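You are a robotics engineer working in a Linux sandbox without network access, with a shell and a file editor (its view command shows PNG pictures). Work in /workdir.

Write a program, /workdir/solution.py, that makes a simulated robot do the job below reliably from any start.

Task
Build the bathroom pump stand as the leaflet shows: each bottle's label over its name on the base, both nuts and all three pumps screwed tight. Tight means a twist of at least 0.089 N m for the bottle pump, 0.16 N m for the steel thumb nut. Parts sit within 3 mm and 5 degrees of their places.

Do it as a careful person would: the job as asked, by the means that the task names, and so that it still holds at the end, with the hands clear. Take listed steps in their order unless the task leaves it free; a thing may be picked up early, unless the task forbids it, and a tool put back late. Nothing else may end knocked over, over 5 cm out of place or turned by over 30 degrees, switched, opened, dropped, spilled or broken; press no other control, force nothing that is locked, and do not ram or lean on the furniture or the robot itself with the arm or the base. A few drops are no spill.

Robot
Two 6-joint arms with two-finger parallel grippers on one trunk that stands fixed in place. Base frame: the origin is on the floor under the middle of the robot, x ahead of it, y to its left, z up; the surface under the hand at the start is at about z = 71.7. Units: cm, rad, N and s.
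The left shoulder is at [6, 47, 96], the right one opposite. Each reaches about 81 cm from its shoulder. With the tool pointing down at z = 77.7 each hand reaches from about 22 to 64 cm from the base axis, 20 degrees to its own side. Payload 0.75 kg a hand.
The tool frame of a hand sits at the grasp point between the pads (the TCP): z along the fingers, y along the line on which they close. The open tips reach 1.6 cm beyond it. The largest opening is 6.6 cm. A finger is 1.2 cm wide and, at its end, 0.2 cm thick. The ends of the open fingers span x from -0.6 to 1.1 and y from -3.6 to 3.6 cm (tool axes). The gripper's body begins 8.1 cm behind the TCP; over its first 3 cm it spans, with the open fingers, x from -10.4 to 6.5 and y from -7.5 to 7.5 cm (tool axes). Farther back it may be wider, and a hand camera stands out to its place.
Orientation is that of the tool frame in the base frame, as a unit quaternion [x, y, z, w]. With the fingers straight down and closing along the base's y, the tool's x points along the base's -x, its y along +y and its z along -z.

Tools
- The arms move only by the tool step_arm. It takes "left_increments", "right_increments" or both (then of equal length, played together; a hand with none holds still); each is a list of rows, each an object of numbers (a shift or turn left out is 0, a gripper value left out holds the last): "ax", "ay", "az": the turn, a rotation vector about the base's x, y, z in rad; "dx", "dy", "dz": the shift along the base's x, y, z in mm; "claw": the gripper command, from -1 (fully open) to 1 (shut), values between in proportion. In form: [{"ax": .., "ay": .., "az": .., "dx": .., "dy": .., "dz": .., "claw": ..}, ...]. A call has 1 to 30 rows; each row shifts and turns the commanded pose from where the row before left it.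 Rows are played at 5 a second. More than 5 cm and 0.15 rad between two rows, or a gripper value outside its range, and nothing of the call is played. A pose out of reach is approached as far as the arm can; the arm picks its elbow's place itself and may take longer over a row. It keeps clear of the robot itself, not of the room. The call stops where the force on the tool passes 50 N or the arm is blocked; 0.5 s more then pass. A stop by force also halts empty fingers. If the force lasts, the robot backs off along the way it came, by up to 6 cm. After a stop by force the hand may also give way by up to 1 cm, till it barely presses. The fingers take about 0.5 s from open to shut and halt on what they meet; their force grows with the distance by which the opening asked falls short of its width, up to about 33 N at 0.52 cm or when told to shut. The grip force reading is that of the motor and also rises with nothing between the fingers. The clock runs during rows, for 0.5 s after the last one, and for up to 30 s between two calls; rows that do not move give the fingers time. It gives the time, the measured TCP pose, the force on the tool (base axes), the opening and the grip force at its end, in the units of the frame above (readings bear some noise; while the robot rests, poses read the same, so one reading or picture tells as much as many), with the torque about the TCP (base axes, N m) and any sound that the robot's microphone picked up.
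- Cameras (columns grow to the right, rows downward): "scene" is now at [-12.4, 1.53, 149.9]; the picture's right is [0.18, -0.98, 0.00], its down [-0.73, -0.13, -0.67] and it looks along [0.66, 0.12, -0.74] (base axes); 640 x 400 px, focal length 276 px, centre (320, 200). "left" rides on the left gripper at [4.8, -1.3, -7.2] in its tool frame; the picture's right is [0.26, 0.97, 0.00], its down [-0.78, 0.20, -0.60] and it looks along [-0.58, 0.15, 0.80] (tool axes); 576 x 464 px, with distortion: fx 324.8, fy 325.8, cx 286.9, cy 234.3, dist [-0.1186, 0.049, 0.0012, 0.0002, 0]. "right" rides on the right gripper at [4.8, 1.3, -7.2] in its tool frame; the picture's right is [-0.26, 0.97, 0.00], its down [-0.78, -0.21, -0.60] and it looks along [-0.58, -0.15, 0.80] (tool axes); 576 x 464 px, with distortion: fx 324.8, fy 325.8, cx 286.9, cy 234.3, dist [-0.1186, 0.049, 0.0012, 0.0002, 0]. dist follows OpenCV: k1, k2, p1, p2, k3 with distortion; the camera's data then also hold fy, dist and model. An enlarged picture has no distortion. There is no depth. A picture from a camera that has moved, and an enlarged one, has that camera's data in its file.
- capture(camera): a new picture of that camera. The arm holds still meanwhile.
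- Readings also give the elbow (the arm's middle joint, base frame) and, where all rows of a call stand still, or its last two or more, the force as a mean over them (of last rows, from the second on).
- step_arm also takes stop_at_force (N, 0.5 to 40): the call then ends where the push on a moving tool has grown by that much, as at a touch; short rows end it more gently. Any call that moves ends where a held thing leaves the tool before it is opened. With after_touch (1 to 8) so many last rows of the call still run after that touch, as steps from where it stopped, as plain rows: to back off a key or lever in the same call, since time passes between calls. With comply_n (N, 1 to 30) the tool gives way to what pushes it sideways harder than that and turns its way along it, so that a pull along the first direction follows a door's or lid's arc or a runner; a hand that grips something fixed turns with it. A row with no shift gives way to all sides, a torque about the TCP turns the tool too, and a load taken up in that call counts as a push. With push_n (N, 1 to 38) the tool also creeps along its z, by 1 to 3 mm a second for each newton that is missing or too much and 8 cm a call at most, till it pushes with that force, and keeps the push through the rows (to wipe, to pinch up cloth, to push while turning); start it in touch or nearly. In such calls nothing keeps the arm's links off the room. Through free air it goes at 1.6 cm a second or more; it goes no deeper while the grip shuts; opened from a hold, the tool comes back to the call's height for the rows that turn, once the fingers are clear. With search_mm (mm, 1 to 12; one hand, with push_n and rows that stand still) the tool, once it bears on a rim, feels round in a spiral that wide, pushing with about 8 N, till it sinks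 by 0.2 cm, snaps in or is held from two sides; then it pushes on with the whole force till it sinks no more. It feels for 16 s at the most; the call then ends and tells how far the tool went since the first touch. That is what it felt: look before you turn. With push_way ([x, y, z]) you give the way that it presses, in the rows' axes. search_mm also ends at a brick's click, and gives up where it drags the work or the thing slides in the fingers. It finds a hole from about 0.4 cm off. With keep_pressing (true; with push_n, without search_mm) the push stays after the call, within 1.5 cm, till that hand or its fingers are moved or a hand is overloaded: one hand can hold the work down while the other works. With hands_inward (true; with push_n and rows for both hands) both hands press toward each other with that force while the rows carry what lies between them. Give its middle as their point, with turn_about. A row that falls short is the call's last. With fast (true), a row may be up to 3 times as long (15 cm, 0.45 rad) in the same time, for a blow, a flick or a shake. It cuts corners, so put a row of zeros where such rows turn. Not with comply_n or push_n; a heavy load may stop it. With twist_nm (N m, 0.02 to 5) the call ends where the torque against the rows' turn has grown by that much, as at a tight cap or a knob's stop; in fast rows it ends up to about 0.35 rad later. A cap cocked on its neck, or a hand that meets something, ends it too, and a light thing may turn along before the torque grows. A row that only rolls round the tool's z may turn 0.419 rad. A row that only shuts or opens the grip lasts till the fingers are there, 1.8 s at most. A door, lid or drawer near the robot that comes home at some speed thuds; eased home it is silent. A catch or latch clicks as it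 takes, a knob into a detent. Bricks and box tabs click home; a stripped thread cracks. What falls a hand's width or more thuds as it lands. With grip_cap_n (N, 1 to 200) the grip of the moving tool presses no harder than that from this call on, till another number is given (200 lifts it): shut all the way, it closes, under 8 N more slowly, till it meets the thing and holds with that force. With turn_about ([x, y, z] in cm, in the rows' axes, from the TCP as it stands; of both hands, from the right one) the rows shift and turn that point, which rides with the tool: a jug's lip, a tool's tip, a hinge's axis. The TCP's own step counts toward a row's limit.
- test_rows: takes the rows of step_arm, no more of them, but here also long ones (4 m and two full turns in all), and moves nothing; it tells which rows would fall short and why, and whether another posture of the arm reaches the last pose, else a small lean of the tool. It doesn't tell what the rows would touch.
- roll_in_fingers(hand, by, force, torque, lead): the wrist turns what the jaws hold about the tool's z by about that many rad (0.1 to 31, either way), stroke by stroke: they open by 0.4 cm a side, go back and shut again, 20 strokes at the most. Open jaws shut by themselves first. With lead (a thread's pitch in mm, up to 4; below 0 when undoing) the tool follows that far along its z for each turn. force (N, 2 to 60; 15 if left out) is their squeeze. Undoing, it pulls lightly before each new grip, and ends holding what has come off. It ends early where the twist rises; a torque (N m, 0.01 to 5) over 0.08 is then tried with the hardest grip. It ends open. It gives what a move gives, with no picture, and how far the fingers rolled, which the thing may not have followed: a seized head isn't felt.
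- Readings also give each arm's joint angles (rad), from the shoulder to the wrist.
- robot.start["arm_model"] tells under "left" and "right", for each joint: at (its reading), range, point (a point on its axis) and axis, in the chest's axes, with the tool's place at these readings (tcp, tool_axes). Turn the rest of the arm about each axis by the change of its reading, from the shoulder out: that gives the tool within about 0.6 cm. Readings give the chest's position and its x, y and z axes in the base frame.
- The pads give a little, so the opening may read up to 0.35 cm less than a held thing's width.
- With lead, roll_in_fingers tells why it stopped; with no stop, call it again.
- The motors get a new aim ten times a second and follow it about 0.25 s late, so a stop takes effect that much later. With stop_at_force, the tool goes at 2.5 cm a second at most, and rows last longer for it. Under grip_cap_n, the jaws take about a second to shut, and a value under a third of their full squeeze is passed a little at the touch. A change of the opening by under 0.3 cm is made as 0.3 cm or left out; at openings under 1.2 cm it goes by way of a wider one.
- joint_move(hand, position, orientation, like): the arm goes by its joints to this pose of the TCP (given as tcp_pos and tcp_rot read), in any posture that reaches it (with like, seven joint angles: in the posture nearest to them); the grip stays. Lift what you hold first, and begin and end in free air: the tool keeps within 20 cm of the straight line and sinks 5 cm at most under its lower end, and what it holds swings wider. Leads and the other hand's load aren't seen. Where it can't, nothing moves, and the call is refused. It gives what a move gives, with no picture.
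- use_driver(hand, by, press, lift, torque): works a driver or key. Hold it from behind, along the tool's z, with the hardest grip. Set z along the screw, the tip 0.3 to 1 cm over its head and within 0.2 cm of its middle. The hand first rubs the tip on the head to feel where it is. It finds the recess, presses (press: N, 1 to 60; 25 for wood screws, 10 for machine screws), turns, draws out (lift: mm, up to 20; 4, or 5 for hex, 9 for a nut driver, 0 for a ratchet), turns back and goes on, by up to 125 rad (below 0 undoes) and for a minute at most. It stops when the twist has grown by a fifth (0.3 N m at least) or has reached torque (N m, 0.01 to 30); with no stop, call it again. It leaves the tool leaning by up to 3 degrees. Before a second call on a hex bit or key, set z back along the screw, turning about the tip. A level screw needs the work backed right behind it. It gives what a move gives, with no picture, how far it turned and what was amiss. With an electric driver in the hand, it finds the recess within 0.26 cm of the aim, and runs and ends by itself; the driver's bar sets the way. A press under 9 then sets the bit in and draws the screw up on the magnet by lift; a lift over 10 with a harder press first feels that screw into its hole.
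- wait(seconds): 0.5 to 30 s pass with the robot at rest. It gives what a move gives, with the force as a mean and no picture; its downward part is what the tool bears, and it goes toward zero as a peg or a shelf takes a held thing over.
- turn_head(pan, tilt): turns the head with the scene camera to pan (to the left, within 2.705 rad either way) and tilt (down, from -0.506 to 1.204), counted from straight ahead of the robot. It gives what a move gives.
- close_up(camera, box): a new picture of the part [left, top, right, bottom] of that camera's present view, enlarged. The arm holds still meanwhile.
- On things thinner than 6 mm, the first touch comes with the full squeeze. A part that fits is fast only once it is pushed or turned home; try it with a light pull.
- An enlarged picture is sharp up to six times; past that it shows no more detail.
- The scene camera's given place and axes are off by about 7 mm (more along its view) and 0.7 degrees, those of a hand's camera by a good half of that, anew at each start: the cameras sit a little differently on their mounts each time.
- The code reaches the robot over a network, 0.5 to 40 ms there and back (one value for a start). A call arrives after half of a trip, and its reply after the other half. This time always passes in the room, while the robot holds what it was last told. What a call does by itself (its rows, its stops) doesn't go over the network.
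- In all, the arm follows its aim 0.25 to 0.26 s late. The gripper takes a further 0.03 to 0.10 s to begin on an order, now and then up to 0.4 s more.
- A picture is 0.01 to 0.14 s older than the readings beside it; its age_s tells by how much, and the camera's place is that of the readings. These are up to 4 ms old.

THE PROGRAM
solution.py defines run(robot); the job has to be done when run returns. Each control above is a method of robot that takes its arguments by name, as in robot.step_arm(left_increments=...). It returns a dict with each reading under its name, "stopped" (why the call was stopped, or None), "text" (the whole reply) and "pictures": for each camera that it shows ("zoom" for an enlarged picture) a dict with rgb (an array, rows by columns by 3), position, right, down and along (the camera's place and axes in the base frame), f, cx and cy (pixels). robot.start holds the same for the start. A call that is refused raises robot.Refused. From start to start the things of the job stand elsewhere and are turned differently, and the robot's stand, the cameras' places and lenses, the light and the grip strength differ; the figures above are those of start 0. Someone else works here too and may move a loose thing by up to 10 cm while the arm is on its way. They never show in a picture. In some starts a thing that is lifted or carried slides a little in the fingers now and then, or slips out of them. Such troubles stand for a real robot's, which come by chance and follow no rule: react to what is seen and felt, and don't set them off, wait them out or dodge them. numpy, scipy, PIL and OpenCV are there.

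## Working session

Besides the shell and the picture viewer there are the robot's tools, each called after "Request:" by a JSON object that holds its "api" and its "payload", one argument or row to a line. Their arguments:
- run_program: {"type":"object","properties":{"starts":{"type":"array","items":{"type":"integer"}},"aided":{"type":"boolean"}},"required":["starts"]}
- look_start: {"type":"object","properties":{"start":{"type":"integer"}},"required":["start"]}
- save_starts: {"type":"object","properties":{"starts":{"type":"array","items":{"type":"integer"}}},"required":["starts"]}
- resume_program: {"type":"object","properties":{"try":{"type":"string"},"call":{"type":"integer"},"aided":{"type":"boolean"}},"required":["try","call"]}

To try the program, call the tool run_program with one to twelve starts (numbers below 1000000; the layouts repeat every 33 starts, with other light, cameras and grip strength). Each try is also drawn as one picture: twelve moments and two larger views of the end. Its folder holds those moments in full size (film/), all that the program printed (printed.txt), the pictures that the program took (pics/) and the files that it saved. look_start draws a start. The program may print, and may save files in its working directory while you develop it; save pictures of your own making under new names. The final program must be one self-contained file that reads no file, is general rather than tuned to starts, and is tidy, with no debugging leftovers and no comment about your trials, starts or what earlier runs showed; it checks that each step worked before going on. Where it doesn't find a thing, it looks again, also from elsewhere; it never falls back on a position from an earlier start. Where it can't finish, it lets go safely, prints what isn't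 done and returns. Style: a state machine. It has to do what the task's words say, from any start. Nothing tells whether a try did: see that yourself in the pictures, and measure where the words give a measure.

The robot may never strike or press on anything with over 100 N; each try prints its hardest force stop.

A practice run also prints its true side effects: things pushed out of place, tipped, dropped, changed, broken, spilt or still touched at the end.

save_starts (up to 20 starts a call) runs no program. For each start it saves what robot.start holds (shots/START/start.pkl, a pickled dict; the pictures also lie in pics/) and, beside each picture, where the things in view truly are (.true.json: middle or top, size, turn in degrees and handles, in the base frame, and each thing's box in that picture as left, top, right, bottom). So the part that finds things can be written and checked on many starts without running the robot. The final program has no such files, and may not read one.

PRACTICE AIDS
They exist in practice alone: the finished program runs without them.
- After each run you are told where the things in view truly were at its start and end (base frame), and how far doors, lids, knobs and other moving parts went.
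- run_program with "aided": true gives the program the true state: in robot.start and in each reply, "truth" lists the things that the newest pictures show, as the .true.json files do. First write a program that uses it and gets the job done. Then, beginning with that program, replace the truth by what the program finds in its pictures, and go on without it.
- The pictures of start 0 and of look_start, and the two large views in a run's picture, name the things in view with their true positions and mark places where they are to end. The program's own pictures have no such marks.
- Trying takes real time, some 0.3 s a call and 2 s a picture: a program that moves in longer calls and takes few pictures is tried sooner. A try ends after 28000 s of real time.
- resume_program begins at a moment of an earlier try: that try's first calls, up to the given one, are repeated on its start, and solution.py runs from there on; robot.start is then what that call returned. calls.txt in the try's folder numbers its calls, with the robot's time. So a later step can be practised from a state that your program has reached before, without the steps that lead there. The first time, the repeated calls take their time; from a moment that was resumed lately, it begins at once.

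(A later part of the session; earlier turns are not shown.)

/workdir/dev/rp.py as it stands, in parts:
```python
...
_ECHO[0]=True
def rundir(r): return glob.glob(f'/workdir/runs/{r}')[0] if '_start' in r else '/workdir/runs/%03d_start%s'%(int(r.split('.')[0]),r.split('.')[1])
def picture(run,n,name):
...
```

```bash
cd /workdir; ls runs/028_start3 runs/028_start3/pics | head -30 | tr '\n' ' '; ls runs/028_start3/pics | wc -l; du -sh runs/028_start3; cut -c1-190 runs/028_start3/trace.txt | head -230
```

```text
runs/028_start3: calls.txt film film.png log.pkl pics printed.txt snaps.pkl solution.py trace.txt  runs/028_start3/pics: 000_left.json 000_left.png 000_right.json 000_right.png 000_scene.json 000_scene.png 005_scene.json 005_scene.png 006_zoom.json 006_zoom.png 007_zoom.json 007_zoom.png 008_zoom.json 008_zoom.png 009_zoom.json 009_zoom.png 010_zoom.json 010_zoom.png 550
128M	runs/028_start3
   0      0 START -
   4      7 CALIBRATE -
  12      7    find leaflet(70,-5) holder(48,-27) base(34,17) body(55,22) conditioner(45,44) shampoo(55,22) plate(52,4) nut0? nut1? pump0? pump1? pump2? 
  28     31    update [0.8 1.3 1.3 1.5 0.8 0.8 0.7 1.3] 
  45     57    update [0.8 1.3 1.3 1.4 0.7 0.8 0.7 1.4 1.3 1.5 1.1 1.6 2.1 1.5 2.  0.6] 
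  47     62    __init__ fit<calibrate> BASE q0.91 n404 d[0.09 0.03 -0.15|0.0 0.0 0.0] 
  47     62    calibrate True (33.50,16.96,72.59 y-69.3 t0.0) ERR[-0.4  -0.04  0.09] y-70 t0 pockets [ 6.25  0.   -6.25] scene d[0.37 -0.11 -1.64|0.2 0.1 -0.1] cpu6
  47     62 REVIEW -
  53     62    find leaflet(70,-5) holder(48,-28) base(34,17) body(56,22) conditioner(45,44) shampoo(71,28) plate(52,4) nut0(38,-43) nut1(32,-18) pump0(37,-28) pump1(44,-12) pump2(35,-28) cp
  53     62 CHOOSE -
  53     62 EXAMINE body
  57     73    __init__ fit<_locate> BOTTLE q0.82 n260 d[-0.02 -0.04 -0.15|0.0 0.2 4.3] 
  57     73    __init__ fit<adjust> HOLDER q0.71 n7 d[0.01 0.10 -0.06|-0.0 0.0 0.0] 
  57     73    adjust holder True (47.86,-28.12,72.67 y83.6 t0.2)  
  57     73    examine body (55.50,22.32,72.44 y-113.7 t0.2) ERR[-0.37  0.02  0.04] y-113 t0 w0.16 frontTrue 
  57     73 CHOOSE body
  57     73 EXAMINE conditioner
  61     79    __init__ fit<_locate> BOTTLE q0.80 n246 d[0.15 -0.17 -0.14|-0.1 -0.1 -9.2] 
  61     79    __init__ fit<adjust> HOLDER q0.00 n0 d[0.00 0.00 0.00|0.0 0.0 0.0] 
  61     79    adjust holder True (47.86,-28.12,72.67 y83.6 t0.2)  
  61     79    examine conditioner (45.63,43.70,72.48 y169.9 t0.1) ERR[-0.36  0.    0.08] y170 t0 w-0.22 frontTrue 
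  61     79 CHOOSE conditioner
  61     79 EXAMINE shampoo
  65     84    __init__ fit<_locate> BOTTLE q0.69 n248 d[-0.09 -0.19 -0.17|-0.3 0.1 -5.3] 
  65     84    __init__ fit<adjust> HOLDER q0.00 n0 d[0.00 0.00 0.00|0.0 0.0 0.0] 
  65     84    adjust holder True (47.86,-28.12,72.67 y83.6 t0.2)  
  65     84    examine shampoo (71.36,28.01,72.41 y78.6 t0.2) ERR[-0.42  0.02  0.01] y80 t0 w0.62 frontTrue 
  65     84 CHOOSE shampoo
  65     84    route conditioner l w4.6 t0 o2.0 c0.2 @56,22 -> l w4.6 t0 o2.0 c0.2 slot0 
  65     84 GRASP conditioner
  68     87    __init__ fit<adjust> BOTTLE q0.82 n119 d[-0.15 -0.06 0.00|-0.1 0.2 0.7] 
  68     87    adjust conditioner True (55.35,22.26,72.44 y-113.0 t0.5) ERR[-0.5  -0.03  0.04] y-113 t0 
  69     89    steer 0 steps, miss d[-0.03 0.08 -0.02|0.3 0.3 0.6] 
  74     94    steer 4 steps, miss d[-0.04 0.04 -0.11|0.2 0.4 -0.1] 
  75     95    set_opening left 0.0 -> 4.48 grip33.6 
  76     97 CARRY conditioner
  77     97    __init__ fit<see_load>  q0.74 n122 d[-0.03 0.00 0.13|0.3 -0.2 -0.2] 
  77     97    see_load (55.57,22.20,75.66 y-113.2 t0.2) ERR[-0.51 -0.01  0.16] y-113 t0 open4.48 
  79    100    __init__ fit<see_load>  q0.77 n122 d[-0.02 -0.01 0.01|0.0 0.2 -0.4] 
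  79    100    see_load (33.06,17.24,77.92 y-69.8 t0.4) ERR[-0.43 -0.11  0.12] y-69 t0 open4.48 
  79    100 SEAT conditioner
  80    100    __init__ fit<adjust>  q0.61 n104 d[-0.01 -0.06 0.01|0.0 -0.0 0.0] 
  80    100    adjust base True (33.49,16.90,72.60 y-69.2 t0.0) ERR[-0.41 -0.1   0.1 ] y-70 t0 
  82    101    __init__ fit<see_load>  q0.80 n122 d[0.00 0.00 0.00|0.0 -0.1 0.4] 
  82    101    see_load (33.71,16.61,76.45 y-68.8 t0.5) ERR[-0.4  -0.14  0.15] y-68 t0 open4.48 
  83    101    __init__ fit<adjust>  q0.60 n92 d[0.00 -0.01 0.00|0.0 -0.0 -0.1] 
  83    101    adjust base True (33.49,16.89,72.61 y-69.3 t0.0) ERR[-0.41 -0.11  0.11] y-70 t0 
  89    107    steer 6 steps, miss d[-0.02 0.00 -0.00|0.3 0.6 0.3] 
  90    108    press miss d[-0.07 -0.01 -0.21|1.0 1.2 0.2] F[-2.1, 2.3, 2.5] 
  91    110    press miss d[-0.03 -0.01 0.38|0.9 1.1 0.1] F[-1.4, 3.1, 12.7] 
  91    110 RELEASE conditioner
  94    113    __init__ fit<adjust>  q0.59 n133 d[0.01 0.01 0.01|0.0 -0.0 0.1] 
  94    113    adjust base True (33.50,16.90,72.61 y-69.3 t0.0) ERR[-0.4  -0.1   0.11] y-70 t0 
  95    113    __init__ fit<release> BOTTLE q0.84 n113 d[-0.06 -0.07 -0.04|-0.4 0.2 -0.0] 
  95    113 REVIEW conditioner
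 101    113    find leaflet(70,-5) holder(48,-28) base(33,17) body(46,44) shampoo(71,28) plate(52,4) nut0(38,-43) nut1(32,-18) pump0(37,-28) pump1(44,-12) pump2(35,-28) 
 101    113 CHOOSE conditioner
 101    113    route body l w4.6 t0 o2.0 c0.2 @46,44 -> l w4.6 t0 o2.0 c0.4 slot6 
 101    113 GRASP body
 104    117    __init__ fit<adjust> BOTTLE q0.81 n117 d[-0.15 -0.13 0.00|-0.3 0.3 0.1] 
 104    117    adjust body True (45.48,43.57,72.48 y170.0 t0.5) ERR[-0.48 -0.09  0.08] y170 t0 
 105    119    steer 0 steps, miss d[0.03 -0.15 0.18|-0.1 0.0 -0.4] 
 108    122    steer 2 steps, miss d[-0.08 0.03 -0.03|0.4 -0.1 -0.2] 
 109    123    set_opening left 0.0 -> 4.48 grip32.9 
 110    126 CARRY body
 111    126    __init__ fit<see_load>  q0.74 n122 d[-0.09 0.01 0.12|0.7 -0.0 -0.0] 
 111    126    see_load (45.80,43.50,75.52 y170.0 t0.2) ERR[-0.51 -0.09  0.12] y170 t0 open4.48 
 113    129    __init__ fit<see_load>  q0.89 n122 d[0.01 -0.02 0.03|-0.0 0.1 -0.0] 
 113    129    see_load (35.62,11.06,87.69 y-69.2 t0.9) ERR[-0.28 -0.14  0.09] y-70 t1 open4.48 
 113    129 SEAT body
 114    129    __init__ fit<adjust>  q0.93 n43 d[0.08 0.05 0.00|0.0 -0.0 0.1] 
 114    129    adjust base True (33.58,16.95,72.61 y-69.2 t0.0) ERR[-0.32 -0.05  0.11] y-70 t0 
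 116    132    __init__ fit<see_load>  q0.92 n123 d[0.02 -0.01 -0.01|-0.3 -0.4 -0.7] 
 116    132    see_load (35.80,10.96,76.20 y-69.8 t0.4) ERR[-0.22 -0.1   0.1 ] y-69 t0 open4.48 
 117    132    __init__ fit<adjust>  q0.88 n33 d[-0.01 0.01 0.01|0.0 0.0 -0.0] 
 117    132    adjust base True (33.57,16.96,72.62 y-69.2 t0.0) ERR[-0.33 -0.04  0.12] y-70 t0 
 125    139    steer 8 steps, miss d[0.11 0.28 -0.01|0.7 -0.2 -0.1] 
 126    141    press miss d[0.06 -0.09 0.07|0.5 0.2 0.1] F[-4.6, 5.5, 1.6] 
 127    142    press miss d[0.07 -0.10 0.33|0.7 0.3 0.0] F[-6.5, 10.0, 6.2] 
 127    142 RELEASE body
 130    144    __init__ fit<adjust>  q0.87 n53 d[0.02 -0.01 0.01|0.0 -0.0 -0.1] 
 130    144    adjust base True (33.59,16.95,72.63 y-69.3 t0.0) ERR[-0.31 -0.05  0.13] y-69 t0 
 131    144    __init__ fit<release> BOTTLE q0.90 n116 d[-0.04 -0.05 -0.05|-0.0 -0.1 0.2] 
 131    144 REVIEW body
 137    144    find leaflet(70,-5) holder(48,-28) base(34,17) shampoo(71,28) plate(52,4) nut0(38,-43) nut1(32,-18) pump0(37,-28) pump1(44,-12) pump2(35,-28) 
 137    144 CHOOSE body
 137    144    route shampoo l w2.3 t40 o2.2 c0.6 @71,28 -> l w2.3 t40 o2.2 c0.9 slot-6 
 137    144 GRASP shampoo
 141    151    __init__ fit<adjust> BOTTLE q0.76 n95 d[-0.12 0.12 -0.03|0.1 0.2 0.5] 
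 141    151    adjust shampoo True (71.24,28.13,72.37 y79.1 t0.3) ERR[-0.52  0.14 -0.03] y80 t0 
 143    153    steer 1 steps, miss d[0.11 0.01 0.10|0.9 -0.8 0.8] 
 148    158    steer 4 steps, miss d[0.03 0.07 -0.21|1.4 -0.2 -0.7] 
 149    159    set_opening left 0.0 -> 2.2 grip32.8 
 150    161 CARRY shampoo
 151    161    __init__ fit<see_load>  q0.76 n98 d[-0.01 0.08 0.05|-0.7 1.3 1.3] 
 151    161    see_load (70.65,27.93,75.06 y79.9 t2.4) ERR[-0.68  0.03 -0.05] y80 t1 open2.2 
 153    166    __init__ fit<see_load>  q0.70 n99 d[0.02 -0.00 0.00|0.7 -0.9 -0.1] 
 153    166    see_load (31.67,23.40,87.46 y-68.6 t1.9) ERR[-0.11  0.07  0.05] y-69 t1 open2.18 
 153    166 SEAT shampoo
 154    166    __init__ fit<adjust>  q0.00 n0 d[0.00 0.00 0.00|0.0 0.0 0.0] 
 154    166    adjust base True (33.59,16.95,72.63 y-69.3 t0.0) ERR[-0.31 -0.05  0.13] y-69 t0 
 156    168    __init__ fit<see_load>  q0.69 n98 d[0.03 0.02 0.00|-0.6 0.5 0.2] 
 156    168    see_load (31.59,22.61,76.38 y-69.1 t0.5) ERR[-0.09  0.07  0.08] y-69 t2 open2.18 
 157    168    __init__ fit<adjust>  q0.54 n83 d[0.20 0.06 -0.02|-0.0 0.0 -0.0] 
 157    168    adjust base True (33.78,17.02,72.60 y-69.3 t0.0) ERR[-0.12  0.01  0.1 ] y-69 t0 
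 165    175    steer 8 steps, miss d[-0.09 -0.05 -0.03|0.0 0.6 0.2] 
 166    177    press miss d[0.16 0.05 0.22|0.1 0.6 0.1] F[0.0, 0.9, 3.3] 
 167    178    press miss d[-0.01 0.14 0.27|0.5 1.2 0.3] F[-6.0, 4.7, 6.1] 
 167    178 RELEASE shampoo
 170    181    __init__ fit<adjust>  q0.59 n119 d[-0.03 0.00 -0.02|-0.0 -0.0 0.0] 
 170    181    adjust base True (33.76,17.02,72.58 y-69.3 t0.0) ERR[-0.15  0.12  0.08] y-69 t0 
 171    181    __init__ fit<release> BOTTLE q0.80 n103 d[0.01 0.01 -0.14|0.6 -0.9 -0.0] 
 171    181 REVIEW shampoo
 177    181    find leaflet(70,-5) holder(48,-28) base(34,17) plate(52,4) nut0(38,-43) nut1(32,-18) pump0(37,-28) pump1(44,-12) pump2(35,-28) 
 177    181 CHOOSE shampoo
 177    181 EXAMINE plate
 181    185    __init__ fit<_locate> PLATE q0.81 n394 d[0.02 0.13 0.07|0.5 -0.3 -0.0] 
 181    185    __init__ fit<_locate> PLATE q0.81 n394 d[0.00 -0.00 0.00|0.0 -0.1 0.0] 
 181    185    __init__ fit<adjust> HOLDER q1.00 n3 d[0.03 0.22 -0.07|-0.0 0.0 0.1] 
 181    185    adjust holder True (47.86,-28.12,72.67 y83.6 t0.2) ERR[-0.15 -0.31  0.22] y-97 t0 
 181    185    examine plate (51.83,3.99,74.22 y83.7 t0.5) ERR[-0.27  0.09  0.17] y-97 t0 w0.00 frontTrue 
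 181    185 CHOOSE plate
 181    185 EXAMINE pump1
 186    196    __init__ fit<_locate> PUMP_SKETCH q0.79 n189 d[0.52 0.28 -0.81|-0.2 0.2 -1.4] 
 186    196    __init__ fit<_locate> PUMP q0.86 n281 d[-0.00 0.01 -0.02|-3.6 -3.7 -0.0] 
 186    196    __init__ fit<adjust> HOLDER q0.75 n55 d[-0.05 0.31 -0.05|0.0 0.0 -0.4] 
 186    196    adjust holder True (47.86,-28.12,72.67 y83.6 t0.2) ERR[-0.15 -0.31  0.22] y-97 t0 
 186    196    examine pump1 (44.02,-11.70,73.97 y46.1 t89.9) ERR[-0.34  0.12  0.01] y136 t90 w0.00 frontTrue 
 186    196 CHOOSE pump1
 186    196    route plate l w4.8 t15 o1.8 c0.2 @52,4 -> l w4.8 t15 o1.8 c1.8 slot0 
 186    196 GRASP plate
 190    204    __init__ fit<adjust> PLATE q0.87 n104 d[-0.02 -0.11 -0.02|-0.1 0.1 0.4] 
 190    204    adjust plate True (51.82,3.88,74.20 y84.0 t0.3) ERR[-0.28 -0.02  0.15] y-97 t0 
 193    207    steer 3 steps, miss d[-0.10 0.04 -0.20|-1.0 1.0 1.0] 
 194    208 !! GRASP plate Mishap('the fingers have met something') @ reach<grasp
 194    208 PRINT grasp: the fingers have met something
 194    208 RECOVER plate
 196    214 REVIEW plate
 202    214    find leaflet(70,-5) holder(48,-28) base(34,17) plate(52,4) nut0(38,-43) nut1(32,-18) pump0(37,-28) pump1(44,-12) pump2(35,-28) 
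 202    214 CHOOSE plate
 202    214 EXAMINE plate
 206    220    __init__ fit<_locate> PLATE q0.89 n390 d[-0.08 0.07 -0.18|-0.2 -0.1 -0.3] 
 206    220    __init__ fit<adjust> HOLDER q0.75 n4 d[0.03 0.24 -0.07|-0.0 0.0 0.2] 
 206    220    adjust holder True (47.86,-28.12,72.67 y83.6 t0.2)  
 206    220    examine plate (51.73,3.95,74.02 y83.8 t0.3) ERR[-0.37  0.05 -0.03] y-97 t0 w0.00 frontTrue 
 206    220 CHOOSE plate
 206    220 EXAMINE pump1
 211    229    __init__ fit<_locate> PUMP_SKETCH q0.70 n196 d[0.05 -0.04 0.03|0.5 -0.5 0.5] 
 211    229    __init__ fit<_locate> PUMP q0.79 n292 d[0.01 0.00 -0.02|2.5 2.4 0.1] 
 211    229    __init__ fit<adjust> HOLDER q0.73 n86 d[-0.05 0.29 -0.10|0.0 -0.0 -0.2] 
 211    229    adjust holder True (47.81,-27.83,72.57 y83.3 t0.2) ERR[-0.2  -0.02  0.12] y-97 t0 
 211    229    examine pump1 (44.08,-11.74,73.98 y46.6 t89.0) ERR[-0.26  0.06 -0.04] y136 t90 w0.00 frontTrue 
 211    229 CHOOSE pump1
 211    229    route plate l w4.8 t15 o1.8 c0.2 @52,4 -> l w4.8 t15 o1.8 c1.8 slot0 
 211    229 GRASP plate
 215    238    __init__ fit<adjust> PLATE q0.87 n104 d[0.10 -0.06 0.05|0.7 0.0 0.3] 
 215    238    adjust plate True (51.83,3.89,74.07 y84.1 t0.9) ERR[-0.27 -0.01  0.02] y-97 t0 
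 217    240    steer 1 steps, miss d[0.08 -0.09 0.17|-0.7 0.2 0.4] 
 222    246    steer 4 steps, miss d[0.04 -0.05 -0.16|-0.9 0.4 0.8] 
 223    247    set_opening left 0.0 -> 4.7 grip32.6 
 224    249 CARRY plate
 225    249    __init__ fit<see_load>  q0.93 n102 d[0.07 -0.06 0.11|-0.6 -0.1 -0.5] 
 225    249    see_load (51.75,3.94,78.01 y83.4 t0.8) ERR[-0.35 -0.06  0.16] y-97 t1 open4.7 
 227    253    __init__ fit<see_load>  q0.95 n102 d[0.01 -0.01 0.02|0.1 -0.1 0.1] 
 227    253    see_load (33.69,17.12,89.78 y-69.3 t0.6) ERR[-0.41  0.02  0.23] y110 t1 open4.7 
 227    253 SEAT plate
 228    253    __init__ fit<adjust>  q0.00 n0 d[0.00 0.00 0.00|0.0 0.0 0.0] 
 228    253    adjust base True (33.76,17.02,72.58 y-69.3 t0.0) ERR[-0.15  0.12  0.08] y-69 t0 
 230    255    __init__ fit<see_load>  q0.89 n102 d[-0.00 -0.01 0.01|0.3 -0.3 0.1] 
 230    255    see_load (33.52,17.15,87.68 y-69.1 t0.9) ERR[-0.47 -0.06  0.23] y111 t1 open4.7 
 231    255    __init__ fit<adjust>  q0.00 n0 d[0.00 0.00 0.00|0.0 0.0 0.0] 
 231    255    adjust base True (33.76,17.02,72.58 y-69.3 t0.0) ERR[-0.15  0.12  0.08] y-69 t0 
 239    262    steer 8 steps, miss d[0.09 -0.02 0.15|0.6 -0.5 -0.1] 
 240    264    press miss d[0.01 -0.01 1.45|-0.2 -0.4 -0.3] F[0.9, -2.8, 21.6] 
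 241    266    press miss d[-0.02 -0.08 -0.27|-0.6 -0.7 -0.1] F[7.7, -10.5, -3.3] 
 242    266    __init__ fit<see_load>  q0.92 n102 d[-0.00 0.01 -0.01|0.3 0.4 -0.0] 
 242    266    see_load (33.73,16.95,87.28 y-69.4 t0.4) ERR[-0.37 -0.05  0.23] y110 t0 open4.7 
 243    266    __init__ fit<adjust>  q0.00 n0 d[0.00 0.00 0.00|0.0 0.0 0.0] 
 243    266    adjust base True (33.76,17.02,72.58 y-69.3 t0.0) ERR[-0.15  0.12  0.08] y-69 t0 
 247    270    steer 4 steps, miss d[-0.03 0.05 -0.03|-0.1 -0.3 -0.2] 
 248    271    press miss d[0.11 -0.13 1.48|-0.3 -0.4 0.1] F[-7.7, 9.1, 16.2] 
 249    273    press miss d[0.09 -0.12 0.10|-0.7 -0.8 0.0] F[7.2, -9.7, -3.4] 
 250    273    __init__ fit<see_load>  q0.94 n102 d[-0.00 -0.00 0.00|0.3 -0.0 0.1] 
 250    273    see_load (33.84,16.89,87.65 y-69.2 t1.0) ERR[-0.47 -0.01  0.2 ] y111 t1 open4.7 
 251    273    __init__ fit<adjust>  q0.00 n0 d[0.00 0.00 0.00|0.0 0.0 0.0] 
 251    273    adjust base True (33.76,17.02,72.58 y-69.3 t0.0) ERR[-0.15  0.12  0.08] y-69 t0 
 252    274    steer 1 steps, miss d[-0.01 -0.00 0.19|-0.3 -0.8 0.1] 
 253    276    press miss d[0.06 -0.05 1.48|0.2 -0.4 0.1] F[-6.4, 7.9, 20.2] 
 254    293    _feel_in 2.35 clock: 293.0 left_tcp_pos: [35.36, 13.22, 87.6] left_tcp_rot: [0.554, 0.824, 0.08, -0.088] left_wrist_force: [-7.0, 6.5, 5.0] left_mean force: [-1.18, 1.02, 8.0 
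 255    294    press miss d[-0.01 0.07 -0.62|0.5 -0.1 0.2] F[3.5, -6.7, -1.6] 
 256    294    __init__ fit<see_load>  q0.92 n102 d[0.00 -0.00 0.00|-0.6 -0.3 0.1] 
 256    294    see_load (33.74,17.08,86.88 y-69.0 t0.4) ERR[-0.46 -0.02  0.23] y111 t0 open4.7 
 257    294    __init__ fit<adjust>  q0.00 n0 d[0.00 0.00 0.00|0.0 0.0 0.0] 
 257    294    adjust base True (33.76,17.02,72.58 y-69.3 t0.0) ERR[-0.15  0.12  0.08] y-69 t0 
 262    299    steer 5 steps, miss d[-0.01 -0.02 -0.07|-0.7 -0.4 -0.2] 
 263    300    press miss d[0.02 -0.06 1.44|-0.5 -0.5 0.2] F[-7.0, 8.8, 15.0] 
 264    302    press miss d[0.00 0.01 0.27|-0.9 -0.9 0.2] F[8.8, -11.2, -2.1] 
 265    302    __init__ fit<see_load>  q0.94 n102 d[-0.00 -0.00 0.00|0.4 0.2 0.1] 
 265    302    see_load (33.75,17.03,87.83 y-69.0 t0.8) ERR[-0.45  0.03  0.28] y111 t1 open4.7 
 266    302    __init__ fit<adjust>  q0.00 n0 d[0.00 0.00 0.00|0.0 0.0 0.0] 
 266    302    adjust base True (33.76,17.02,72.58 y-69.3 t0.0) ERR[-0.15  0.12  0.08] y-69 t0 
 271    307    steer 5 steps, miss d[-0.02 0.02 -0.02|-0.5 -0.3 0.1] 
 272    309    press miss d[0.14 -0.20 1.46|-0.5 -0.4 0.1] F[-8.3, 9.2, 19.9] 
 273    311    press miss d[0.16 -0.19 -0.44|-0.9 -0.7 0.1] F[8.3, -11.2, -2.3] 
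 274    311    __init__ fit<see_load>  q0.95 n102 d[-0.00 0.01 -0.00|0.3 0.5 -0.0] 
 274    311    see_load (33.91,16.84,87.11 y-69.2 t0.6) ERR[-0.39  0.04  0.16] y111 t0 open4.7 
 275    311    __init__ fit<adjust>  q0.00 n0 d[0.00 0.00 0.00|0.0 0.0 0.0] 
 275    311    adjust base True (33.76,17.02,72.58 y-69.3 t0.0) ERR[-0.15  0.12  0.08] y-69 t0 
 280    315    steer 5 steps, miss d[-0.03 0.04 -0.14|-0.1 0.2 0.0] 
 281    317    press miss d[0.31 -0.26 1.44|-0.6 -0.3 -0.1] F[-7.7, 8.7, 15.8] 
 282    334    _feel_in 2.27 clock: 333.7 left_tcp_pos: [35.48, 12.93, 87.59] left_tcp_rot: [0.555, 0.825, 0.075, -0.079] left_wrist_force: [-7.3, 8.6, 6.8] left_mean force: [-0.41, 0.63, 7 
 283    335    press miss d[-0.07 -0.04 -0.59|0.2 0.3 0.3] F[-1.9, 1.5, 0.0] 
 283    335 !! SEAT plate Mishap("the plate doesn't go in") @ seat
 283    335 PRINT seat: the plate doesn't go in
 283    335 RECOVER plate
 291    341    find leaflet(70,-5) holder(48,-28) base(34,17) plate(15,58) nut0(38,-43) nut1(32,-18) pump0(37,-28) pump1(44,-12) pump2(35,-28) 
 291    341 CARRY plate
 292    341    __init__ fit<see_load>  q0.86 n102 d[0.02 0.01 -0.03|0.0 0.1 -0.0] 
 292    341    see_load (14.54,58.00,105.35 y50.5 t14.5) ERR[-0.51 -0.15  0.2 ] y-130 t14 open4.7 
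 292    341    route plate held bold - -> l w4.8 t14 o1.8 c2.2 slot0 
 294    346    __init__ fit<see_load>  q0.93 n102 d[-0.00 0.00 0.05|0.2 0.1 0.2] 
 294    346    see_load (33.30,16.49,89.92 y-68.8 t0.9) ERR[-0.41 -0.02  0.27] y111 t1 open4.7 
 294    346 SEAT plate
 295    346    __init__ fit<adjust>  q0.00 n0 d[0.00 0.00 0.00|0.0 0.0 0.0] 
 295    346    adjust base True (33.76,17.02,72.58 y-69.3 t0.0) ERR[-0.15  0.12  0.08] y-69 t0 
 297    347    __init__ fit<see_load>  q0.96 n102 d[0.00 0.01 -0.01|-0.2 0.1 -0.1] 
 297    347    see_load (33.84,17.01,87.47 y-69.2 t0.1) ERR[-0.45  0.01  0.22] y111 t0 open4.7 
 298    347    __init__ fit<adjust>  q0.00 n0 d[0.00 0.00 0.00|0.0 0.0 0.0] 
 298    347    adjust base True (33.76,17.02,72.58 y-69.3 t0.0) ERR[-0.15  0.12  0.08] y-69 t0 
 300    349    steer 2 steps, miss d[-0.01 -0.02 -0.16|0.1 0.5 0.1] 
```

```bash
cd /workdir && cat > tools/pic.py <<'EOF'
# pic.py RUN.START calls(comma) [scale] [cols] [gamma] -> v/a.png
import sys,cv2,numpy as np,glob
r,s=sys.argv[1].split('.');run='/workdir/runs/%03d_start%s'%(int(r),s);a=sys.argv[3:]+[None]*3;sc=float(a[0] or 1);cols=int(a[1] or 2);g=float(a[2] or .75);ims=[]
for n in sys.argv[2].split(','):
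    f=glob.glob(f'{run}/pics/{int(n)+1:03d}_*.png')
    im=cv2.imread(f[0]);im=(255*(im/255.)**g).astype(np.uint8);im=cv2.resize(im,None,fx=sc,fy=sc,interpolation=cv2.INTER_AREA);cv2.putText(im,n,(4,18),0,.6,(255,0,255),2);ims.append(im)
h=max(i.shape[0] for i in ims);w=max(i.shape[1] for i in ims);cols=min(cols,len(ims));O=np.zeros((h*((len(ims)+cols-1)//cols),w*cols,3),np.uint8)
for k,i in enumerate(ims): O[k//cols*h:k//cols*h+i.shape[0],k%cols*w:k%cols*w+i.shape[1]]=i
cv2.imwrite('/workdir/v/a.png',O)
EOF
sed -n '1,8p;225,232p' runs/028_start3/calls.txt | tr '\n' ';'; ls runs/028_start3/pics/*.png | sed 's/.*\///' | tr '\n' ' ' | cut -c1-900; echo; grep -n "GRASP plate" runs/028_start10/trace.txt | head -3; awk '$1>=165' runs/028_start10/trace.txt | sed 's/__init__ //' | grep -v "HOLDER\|adjust holder\|CHOOSE" | cut -c1-150 | head -150
```

```text
1 3.1 s step_arm;2 6.3 s step_arm;3 7.3 s turn_head;4 7.3 s capture;5 7.4 s close_up;6 7.4 s close_up;7 7.4 s close_up;8 7.4 s close_up;225 249.4 s close_up;226 253.4 s step_arm;227 253.4 s close_up;228 253.5 s close_up;229 255.0 s step_arm;230 255.0 s close_up;231 255.0 s close_up;232 256.0 s step_arm;000_left.png 000_right.png 000_scene.png 005_scene.png 006_zoom.png 007_zoom.png 008_zoom.png 009_zoom.png 010_zoom.png 011_zoom.png 012_zoom.png 013_zoom.png 016_zoom.png 018_zoom.png 021_zoom.png 023_zoom.png 026_zoom.png 028_zoom.png 030_zoom.png 033_zoom.png 037_zoom.png 039_zoom.png 042_zoom.png 044_zoom.png 046_zoom.png 049_zoom.png 051_zoom.png 054_zoom.png 056_zoom.png 057_zoom.png 058_zoom.png 059_zoom.png 060_zoom.png 062_zoom.png 063_zoom.png 066_zoom.png 068_zoom.png 071_zoom.png 073_zoom.png 076_zoom.png 078_zoom.png 082_zoom.png 092_zoom.png 095_zoom.png 096_zoom.png 098_zoom.png 099_zoom.png 112_zoom.png 113_zoom.png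 114_zoom.png 115_zoom.png 116_zoom.png 117_zoom.png 118_zoom.png 119_zoom.png 122_zoom.png 131_zoom.png 133_zoom.png 134_zoom.png 136_zoom.png 137_zoom.png 152_zoom.png 153_zoom.png 154_zoom.png 155_zoom.png 156_zoom.png 157_zoom.png 158_zoom.png 159_zoom.png 

130: 189    194 GRASP plate
 165    176    fit<adjust>  q0.82 n50 d[0.08 -0.02 0.00|0.0 -0.0 -0.0] 
 165    176    adjust base True (32.00,14.95,71.28 y77.4 t0.1) ERR[0.2  0.05 0.08] y77 t0 
 173    183    steer 8 steps, miss d[0.29 -0.06 0.05|0.1 -0.0 0.5] 
 174    185    press miss d[-0.05 -0.06 -0.02|0.6 1.0 0.1] F[0.5, -0.2, 3.0] 
 175    186    press miss d[-0.12 0.00 0.33|0.8 1.3 0.1] F[-3.5, 5.5, 9.4] 
 175    186 RELEASE conditioner
 178    190    fit<adjust>  q0.71 n56 d[0.00 -0.01 0.01|0.0 -0.0 -0.1] 
 178    190    adjust base True (32.01,14.94,71.28 y77.3 t0.1) ERR[0.2  0.03 0.08] y77 t0 
 179    190    fit<release> BOTTLE q0.92 n114 d[0.00 -0.06 -0.05|-0.4 -0.2 -0.0] 
 179    190 REVIEW conditioner
 185    190    find leaflet(75,1) holder(55,-31) base(32,15) plate(47,8) nut0(45,-21) nut1(37,-24) pump0(33,-39) pump1(33,-39) pump2(33,-39) 
 185    190 EXAMINE plate
 189    194    fit<_locate> PLATE q0.88 n405 d[-0.02 0.16 -0.11|0.2 -0.1 0.2] 
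 189    194    examine plate (46.97,8.15,72.67 y112.6 t0.3) ERR[ 0.17  0.15 -0.08] y-68 t0 w0.00 frontTrue 
 189    194    route plate l w4.8 t0 o1.8 c0.2 @47,8 -> l w4.8 t0 o1.8 c1.6 slot0 
 189    194 GRASP plate
 192    198    fit<adjust> PLATE q0.93 n143 d[0.05 -0.10 0.06|-0.5 -0.3 -0.2] 
 192    198    adjust plate True (47.02,8.05,72.73 y112.4 t0.4) ERR[ 0.22  0.05 -0.02] y-68 t0 
 193    199    steer 1 steps, miss d[-0.00 -0.08 0.12|-0.1 0.2 0.7] 
 198    204    steer 4 steps, miss d[0.06 0.02 0.22|0.0 -0.1 -0.3] 
 199    206    set_opening left 0.0 -> 4.72 grip32.7 
 200    208 CARRY plate
 201    208    fit<see_load>  q0.89 n142 d[0.01 0.13 0.16|0.3 0.2 -0.2] 
 201    208    see_load (47.07,8.17,75.13 y112.2 t0.4) ERR[0.17 0.17 0.08] y-68 t0 open4.72 
 203    211    fit<see_load>  q0.92 n142 d[0.01 0.01 -0.01|0.0 0.2 -0.0] 
 203    211    see_load (32.09,14.94,88.46 y77.2 t0.2) ERR[0.19 0.14 0.11] y-103 t0 open4.72 
 203    211 SEAT plate
 204    211    fit<adjust>  q0.00 n0 d[0.00 0.00 0.00|0.0 0.0 0.0] 
 204    211    adjust base True (32.01,14.94,71.28 y77.3 t0.1) ERR[0.2  0.03 0.08] y77 t0 
 206    213    fit<see_load>  q0.91 n142 d[-0.01 -0.01 0.06|0.5 0.9 0.1] 
 206    213    see_load (31.87,14.98,86.46 y77.4 t1.2) ERR[0.17 0.18 0.21] y-103 t1 open4.72 
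 207    213    fit<adjust>  q0.00 n0 d[0.00 0.00 0.00|0.0 0.0 0.0] 
 207    213    adjust base True (32.01,14.94,71.28 y77.3 t0.1) ERR[0.2  0.03 0.08] y77 t0 
 212    217    steer 5 steps, miss d[-0.02 -0.03 0.10|0.8 0.8 0.1] 
 213    219    press miss d[0.29 -0.36 1.58|-0.9 -0.8 -0.3] F[-0.2, 1.3, 27.1] 
 214    221    press miss d[0.19 -0.19 -0.05|-1.2 -1.1 -0.0] F[5.7, -6.7, -4.8] 
 215    221    fit<see_load>  q0.90 n142 d[0.02 0.00 -0.05|0.3 -0.4 -0.1] 
 215    221    see_load (32.20,14.74,86.11 y77.2 t1.8) ERR[0.19 0.14 0.16] y-103 t2 open4.72 
 216    221    fit<adjust>  q0.00 n0 d[0.00 0.00 0.00|0.0 0.0 0.0] 
 216    221    adjust base True (32.01,14.94,71.28 y77.3 t0.1) ERR[0.2  0.03 0.08] y77 t0 
 218    223    steer 2 steps, miss d[-0.05 0.01 0.07|-0.5 -1.1 -0.1] 
 219    225    press miss d[0.04 0.03 0.26|0.3 -0.5 -0.2] F[0.9, -1.8, 1.3] 
 220    226    press miss d[-0.04 0.04 0.35|0.8 0.1 -0.2] F[-3.5, 3.8, 2.4] 
 220    226 RELEASE plate
 223    229    fit<adjust>  q0.98 n125 d[-0.02 0.07 -0.04|0.0 -0.0 -0.1] 
 223    229    adjust base True (31.99,15.01,71.24 y77.3 t0.1) ERR[0.18 0.1  0.04] y77 t0 
 224    229    fit<release> PLATE q0.87 n111 d[-0.01 0.04 0.07|-0.2 0.3 -0.1] 
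 224    229 REVIEW plate
 230    229    find leaflet(75,1) holder(55,-31) base(32,15) nut0(45,-21) nut1(37,-24) pump0(33,-39) pump1(33,-39) pump2(33,-39) 
 230    229 EXAMINE nut0
 235    238    fit<_locate> NUT q0.98 n122 d[0.01 0.37 -0.11|-0.1 -0.1 -0.0] 
 235    238    examine nut0 (44.54,-20.68,71.10 y-0.0 t0.2) ERR[ 0.24  0.22 -0.  ] y4 t0 w0.00 frontTrue 
 235    238    route nut0 r w2.4 t0 o2.2 c0.6 @45,-21 -> r w2.4 t0 o2.2 c0.2 slot-12 
 235    238 GRASP nut0
 238    243    fit<adjust> NUT q0.98 n60 d[0.06 -0.00 0.02|0.1 0.1 0.0] 
 238    243    adjust nut0 True (44.60,-20.69,71.12 y-0.0 t0.1) ERR[0.3  0.21 0.02] y4 t0 
 240    245    steer 1 steps, miss d[0.03 0.07 0.03|-0.5 0.5 -0.0] 
 242    248    steer 1 steps, miss d[-0.07 0.01 -0.06|-0.1 -0.0 0.2] 
 243    249    set_opening right 0.0 -> 2.38 grip32.8 
 244    251 CARRY nut0
 245    251    fit<see_load>  q0.85 n60 d[-0.03 -0.02 0.20|0.6 0.8 0.0] 
 245    251    see_load (44.95,-20.62,77.44 y0.2 t0.9) ERR[0.25 0.17 0.14] y4 t1 open2.38 
 247    254    fit<see_load>  q0.85 n60 d[0.00 -0.00 -0.02|-0.2 -0.0 -0.0] 
 247    254    see_load (29.48,3.45,87.95 y-102.5 t0.3) ERR[0.18 0.16 0.15] y-98 t1 open2.38 
 247    254 SEAT nut0
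 248    254    fit<adjust>  q0.69 n152 d[-0.02 -0.01 0.01|-0.0 0.0 -0.3] 
 248    254    adjust base True (31.97,15.00,71.25 y77.0 t0.1) ERR[0.16 0.09 0.05] y77 t0 
 250    256    fit<see_load>  q0.87 n60 d[-0.01 -0.01 0.02|-0.3 0.0 0.0] 
 250    256    see_load (29.26,3.64,85.75 y-103.6 t0.4) ERR[0.16 0.15 0.15] y-100 t1 open2.38 
 251    256    fit<adjust>  q0.71 n150 d[0.01 0.01 0.01|-0.0 0.0 -0.2] 
 251    256    adjust base True (31.98,15.01,71.27 y76.7 t0.1) ERR[0.18 0.11 0.07] y77 t0 
 255    260    steer 4 steps, miss d[0.01 -0.02 -0.12|-0.6 0.2 -0.3] 
 256    261    press miss d[0.04 0.06 0.68|-0.3 0.1 -0.4] F[-5.0, -13.3, 0.6] 
 257    263    press miss d[-0.01 -0.08 -0.04|-0.5 0.2 -0.4] F[6.0, 11.0, -4.2] 
 258    263    fit<see_load>  q0.87 n60 d[0.00 0.00 -0.01|-0.1 -0.0 -0.0] 
 258    263    see_load (29.31,3.63,85.72 y-103.6 t0.6) ERR[0.21 0.14 0.12] y-100 t1 open2.38 
 259    263    fit<adjust>  q0.75 n150 d[0.01 -0.03 0.02|0.0 0.0 -0.2] 
 259    263    adjust base True (31.99,14.98,71.29 y76.5 t0.1) ERR[0.19 0.07 0.09] y77 t0 
 267    270    steer 8 steps, miss d[-0.08 0.01 -0.04|-0.5 0.5 -0.2] 
 268    272    press miss d[0.07 0.07 0.65|-0.7 0.3 -0.2] F[-7.3, -17.0, -0.1] 
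 269    273    press miss d[0.11 -0.03 0.03|-0.7 0.0 -0.1] F[0.4, 1.6, -5.3] 
 270    273    fit<see_load>  q0.85 n60 d[-0.00 -0.01 0.00|-0.1 0.0 0.0] 
 270    273    see_load (29.39,3.64,85.83 y-103.6 t0.7) ERR[0.19 0.15 0.13] y-100 t1 open2.38 
 271    273    fit<adjust>  q0.76 n147 d[0.01 -0.02 0.01|0.0 0.0 -0.0] 
 271    273    adjust base True (32.00,14.95,71.30 y76.5 t0.1) ERR[0.2  0.05 0.1 ] y77 t0 
 279    281    steer 8 steps, miss d[-0.00 0.09 -0.16|-0.8 0.4 -0.1] 
 280    282    press miss d[0.10 0.11 0.38|-1.1 0.2 -0.1] F[-0.8, -0.1, 4.1] 
 281    283    press miss d[0.09 0.10 0.39|-1.2 0.3 -0.1] F[-7.3, -15.6, -1.4] 
 281    283 RELEASE nut0
 284    286    fit<adjust>  q0.77 n214 d[-0.02 0.03 -0.00|-0.0 0.0 0.2] 
 284    286    adjust base True (31.98,14.98,71.30 y76.7 t0.1) ERR[0.18 0.07 0.1 ] y77 t0 
 285    286    fit<release> NUT q0.95 n60 d[0.08 0.10 0.10|-0.3 0.4 0.0] 
 285    286 GRIP nut0
 285    286    stroke nut0 r w2.4 t0 o1.4 c0.0 slot-12 0.1 5.7 
 288    290    fit<adjust>  q0.91 n94 d[0.15 0.11 -0.00|-0.0 0.0 0.2] 
 288    290    adjust base True (32.13,15.09,71.29 y76.9 t0.1) ERR[0.33 0.19 0.09] y77 t0 
 289    290    fit<grip> NUT q0.82 n60 d[0.00 0.06 0.01|-0.0 0.0 0.0] 
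 291    291    steer 2 steps, miss d[-0.08 -0.03 -0.01|0.5 -0.3 0.1] 
 293    294    steer 1 steps, miss d[-0.08 -0.01 -0.01|-0.1 0.0 0.1] 
 293    294 TURN nut0
 294    295    set_opening right 0.0 -> 2.34 grip19.7 
 295    296    press miss d[-0.00 0.01 0.24|-0.0 0.0 -0.0] F[-8.0, -16.7, 3.5] 
 296    298    twist 1.20 torque 0.18 z84.37 
 297    299    twist 1.20 torque 0.12 z84.36 
 298    300    twist 1.20 torque 0.16 z84.34 
 299    301    twist 1.20 torque 0.12 z84.33 
 300    302    twist 0.90 torque 0.10 z84.32 
 302    306    twist -5.70 torque -0.13 z84.24 
 304    308    steer 2 steps, miss d[-0.03 0.04 -0.05|-0.3 -0.1 0.1] 
 304    308 TURN nut0
 305    310    set_opening right 0.0 -> 2.38 grip19.6 
 306    310    press miss d[0.01 0.00 0.25|-0.1 0.1 -0.0] F[-8.9, -14.7, 4.8] 
 307    312    twist 1.20 torque 0.10 z84.25 
 308    313    twist 1.20 torque 0.16 z84.22 
 309    314    twist 1.20 torque 0.15 z84.22 
 310    315    twist 1.20 torque 0.14 z84.20 
 311    316    twist 0.90 torque 0.11 z84.15 
 313    321    twist -5.70 torque -0.11 z84.21 
 314    322    steer 1 steps, miss d[-0.01 0.04 -0.03|-0.5 -0.1 0.0] 
 314    322 TURN nut0
 315    324    set_opening right 0.0 -> 2.38 grip19.9 
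 316    325    press miss d[-0.00 0.00 0.25|0.1 -0.0 0.0] F[-0.8, -0.6, 6.8] 
 317    326    twist 1.20 torque 0.12 z84.25 
 318    327    twist 1.20 torque 0.10 z84.23 
 319    328    twist 1.20 torque 0.14 z84.19 
 320    329    twist 1.20 torque 0.13 z84.18 
 321    331    twist 0.90 torque 0.15 z84.15 
 323    336    twist -5.70 torque -0.09 z83.72 
 327    339    steer 4 steps, miss d[-0.15 -0.01 -0.02|-0.5 0.2 -0.1] 
 327    339 TURN nut0
 328    341    set_opening right 0.0 -> 2.42 grip20.2 
 329    342    press miss d[-0.00 0.00 0.05|-0.0 0.0 0.0] F[-4.7, -11.5, -0.9] 
 330    343    twist 1.20 torque 0.12 z84.10 
 331    344    twist 1.20 torque 0.16 z84.09 
 332    345    twist 1.20 torque 0.13 z84.08 
 333    346    twist 1.20 torque 0.12 z84.08 
 334    348    twist 0.90 torque 0.11 z84.08 
 336    352    twist -5.70 torque -0.12 z84.13 
 336    352    steer 0 steps, miss d[0.05 0.01 0.09|-0.5 -0.2 -0.5] 
 336    352 TURN nut0
 337    353    set_opening right 0.0 -> 2.42 grip19.6 
 338    354    press miss d[-0.02 -0.01 0.05|-0.1 0.1 -0.0] F[-8.1, -16.5, -1.4] 
 339    355    twist 1.20 torque 0.15 z84.10 
 340    356    twist 1.20 torque 0.15 z84.10 
 341    358    twist 1.20 torque 0.14 z84.09 
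 342    359    twist 1.20 torque 0.16 z84.10 
 343    359    twist 0.40 torque 0.15 z84.07 
 344    360    twist 0.25 torque 0.12 z84.08 
 345    361    twist 0.25 torque 0.11 z84.06 
 347    366    twist -5.70 torque -0.11 z83.96 
```

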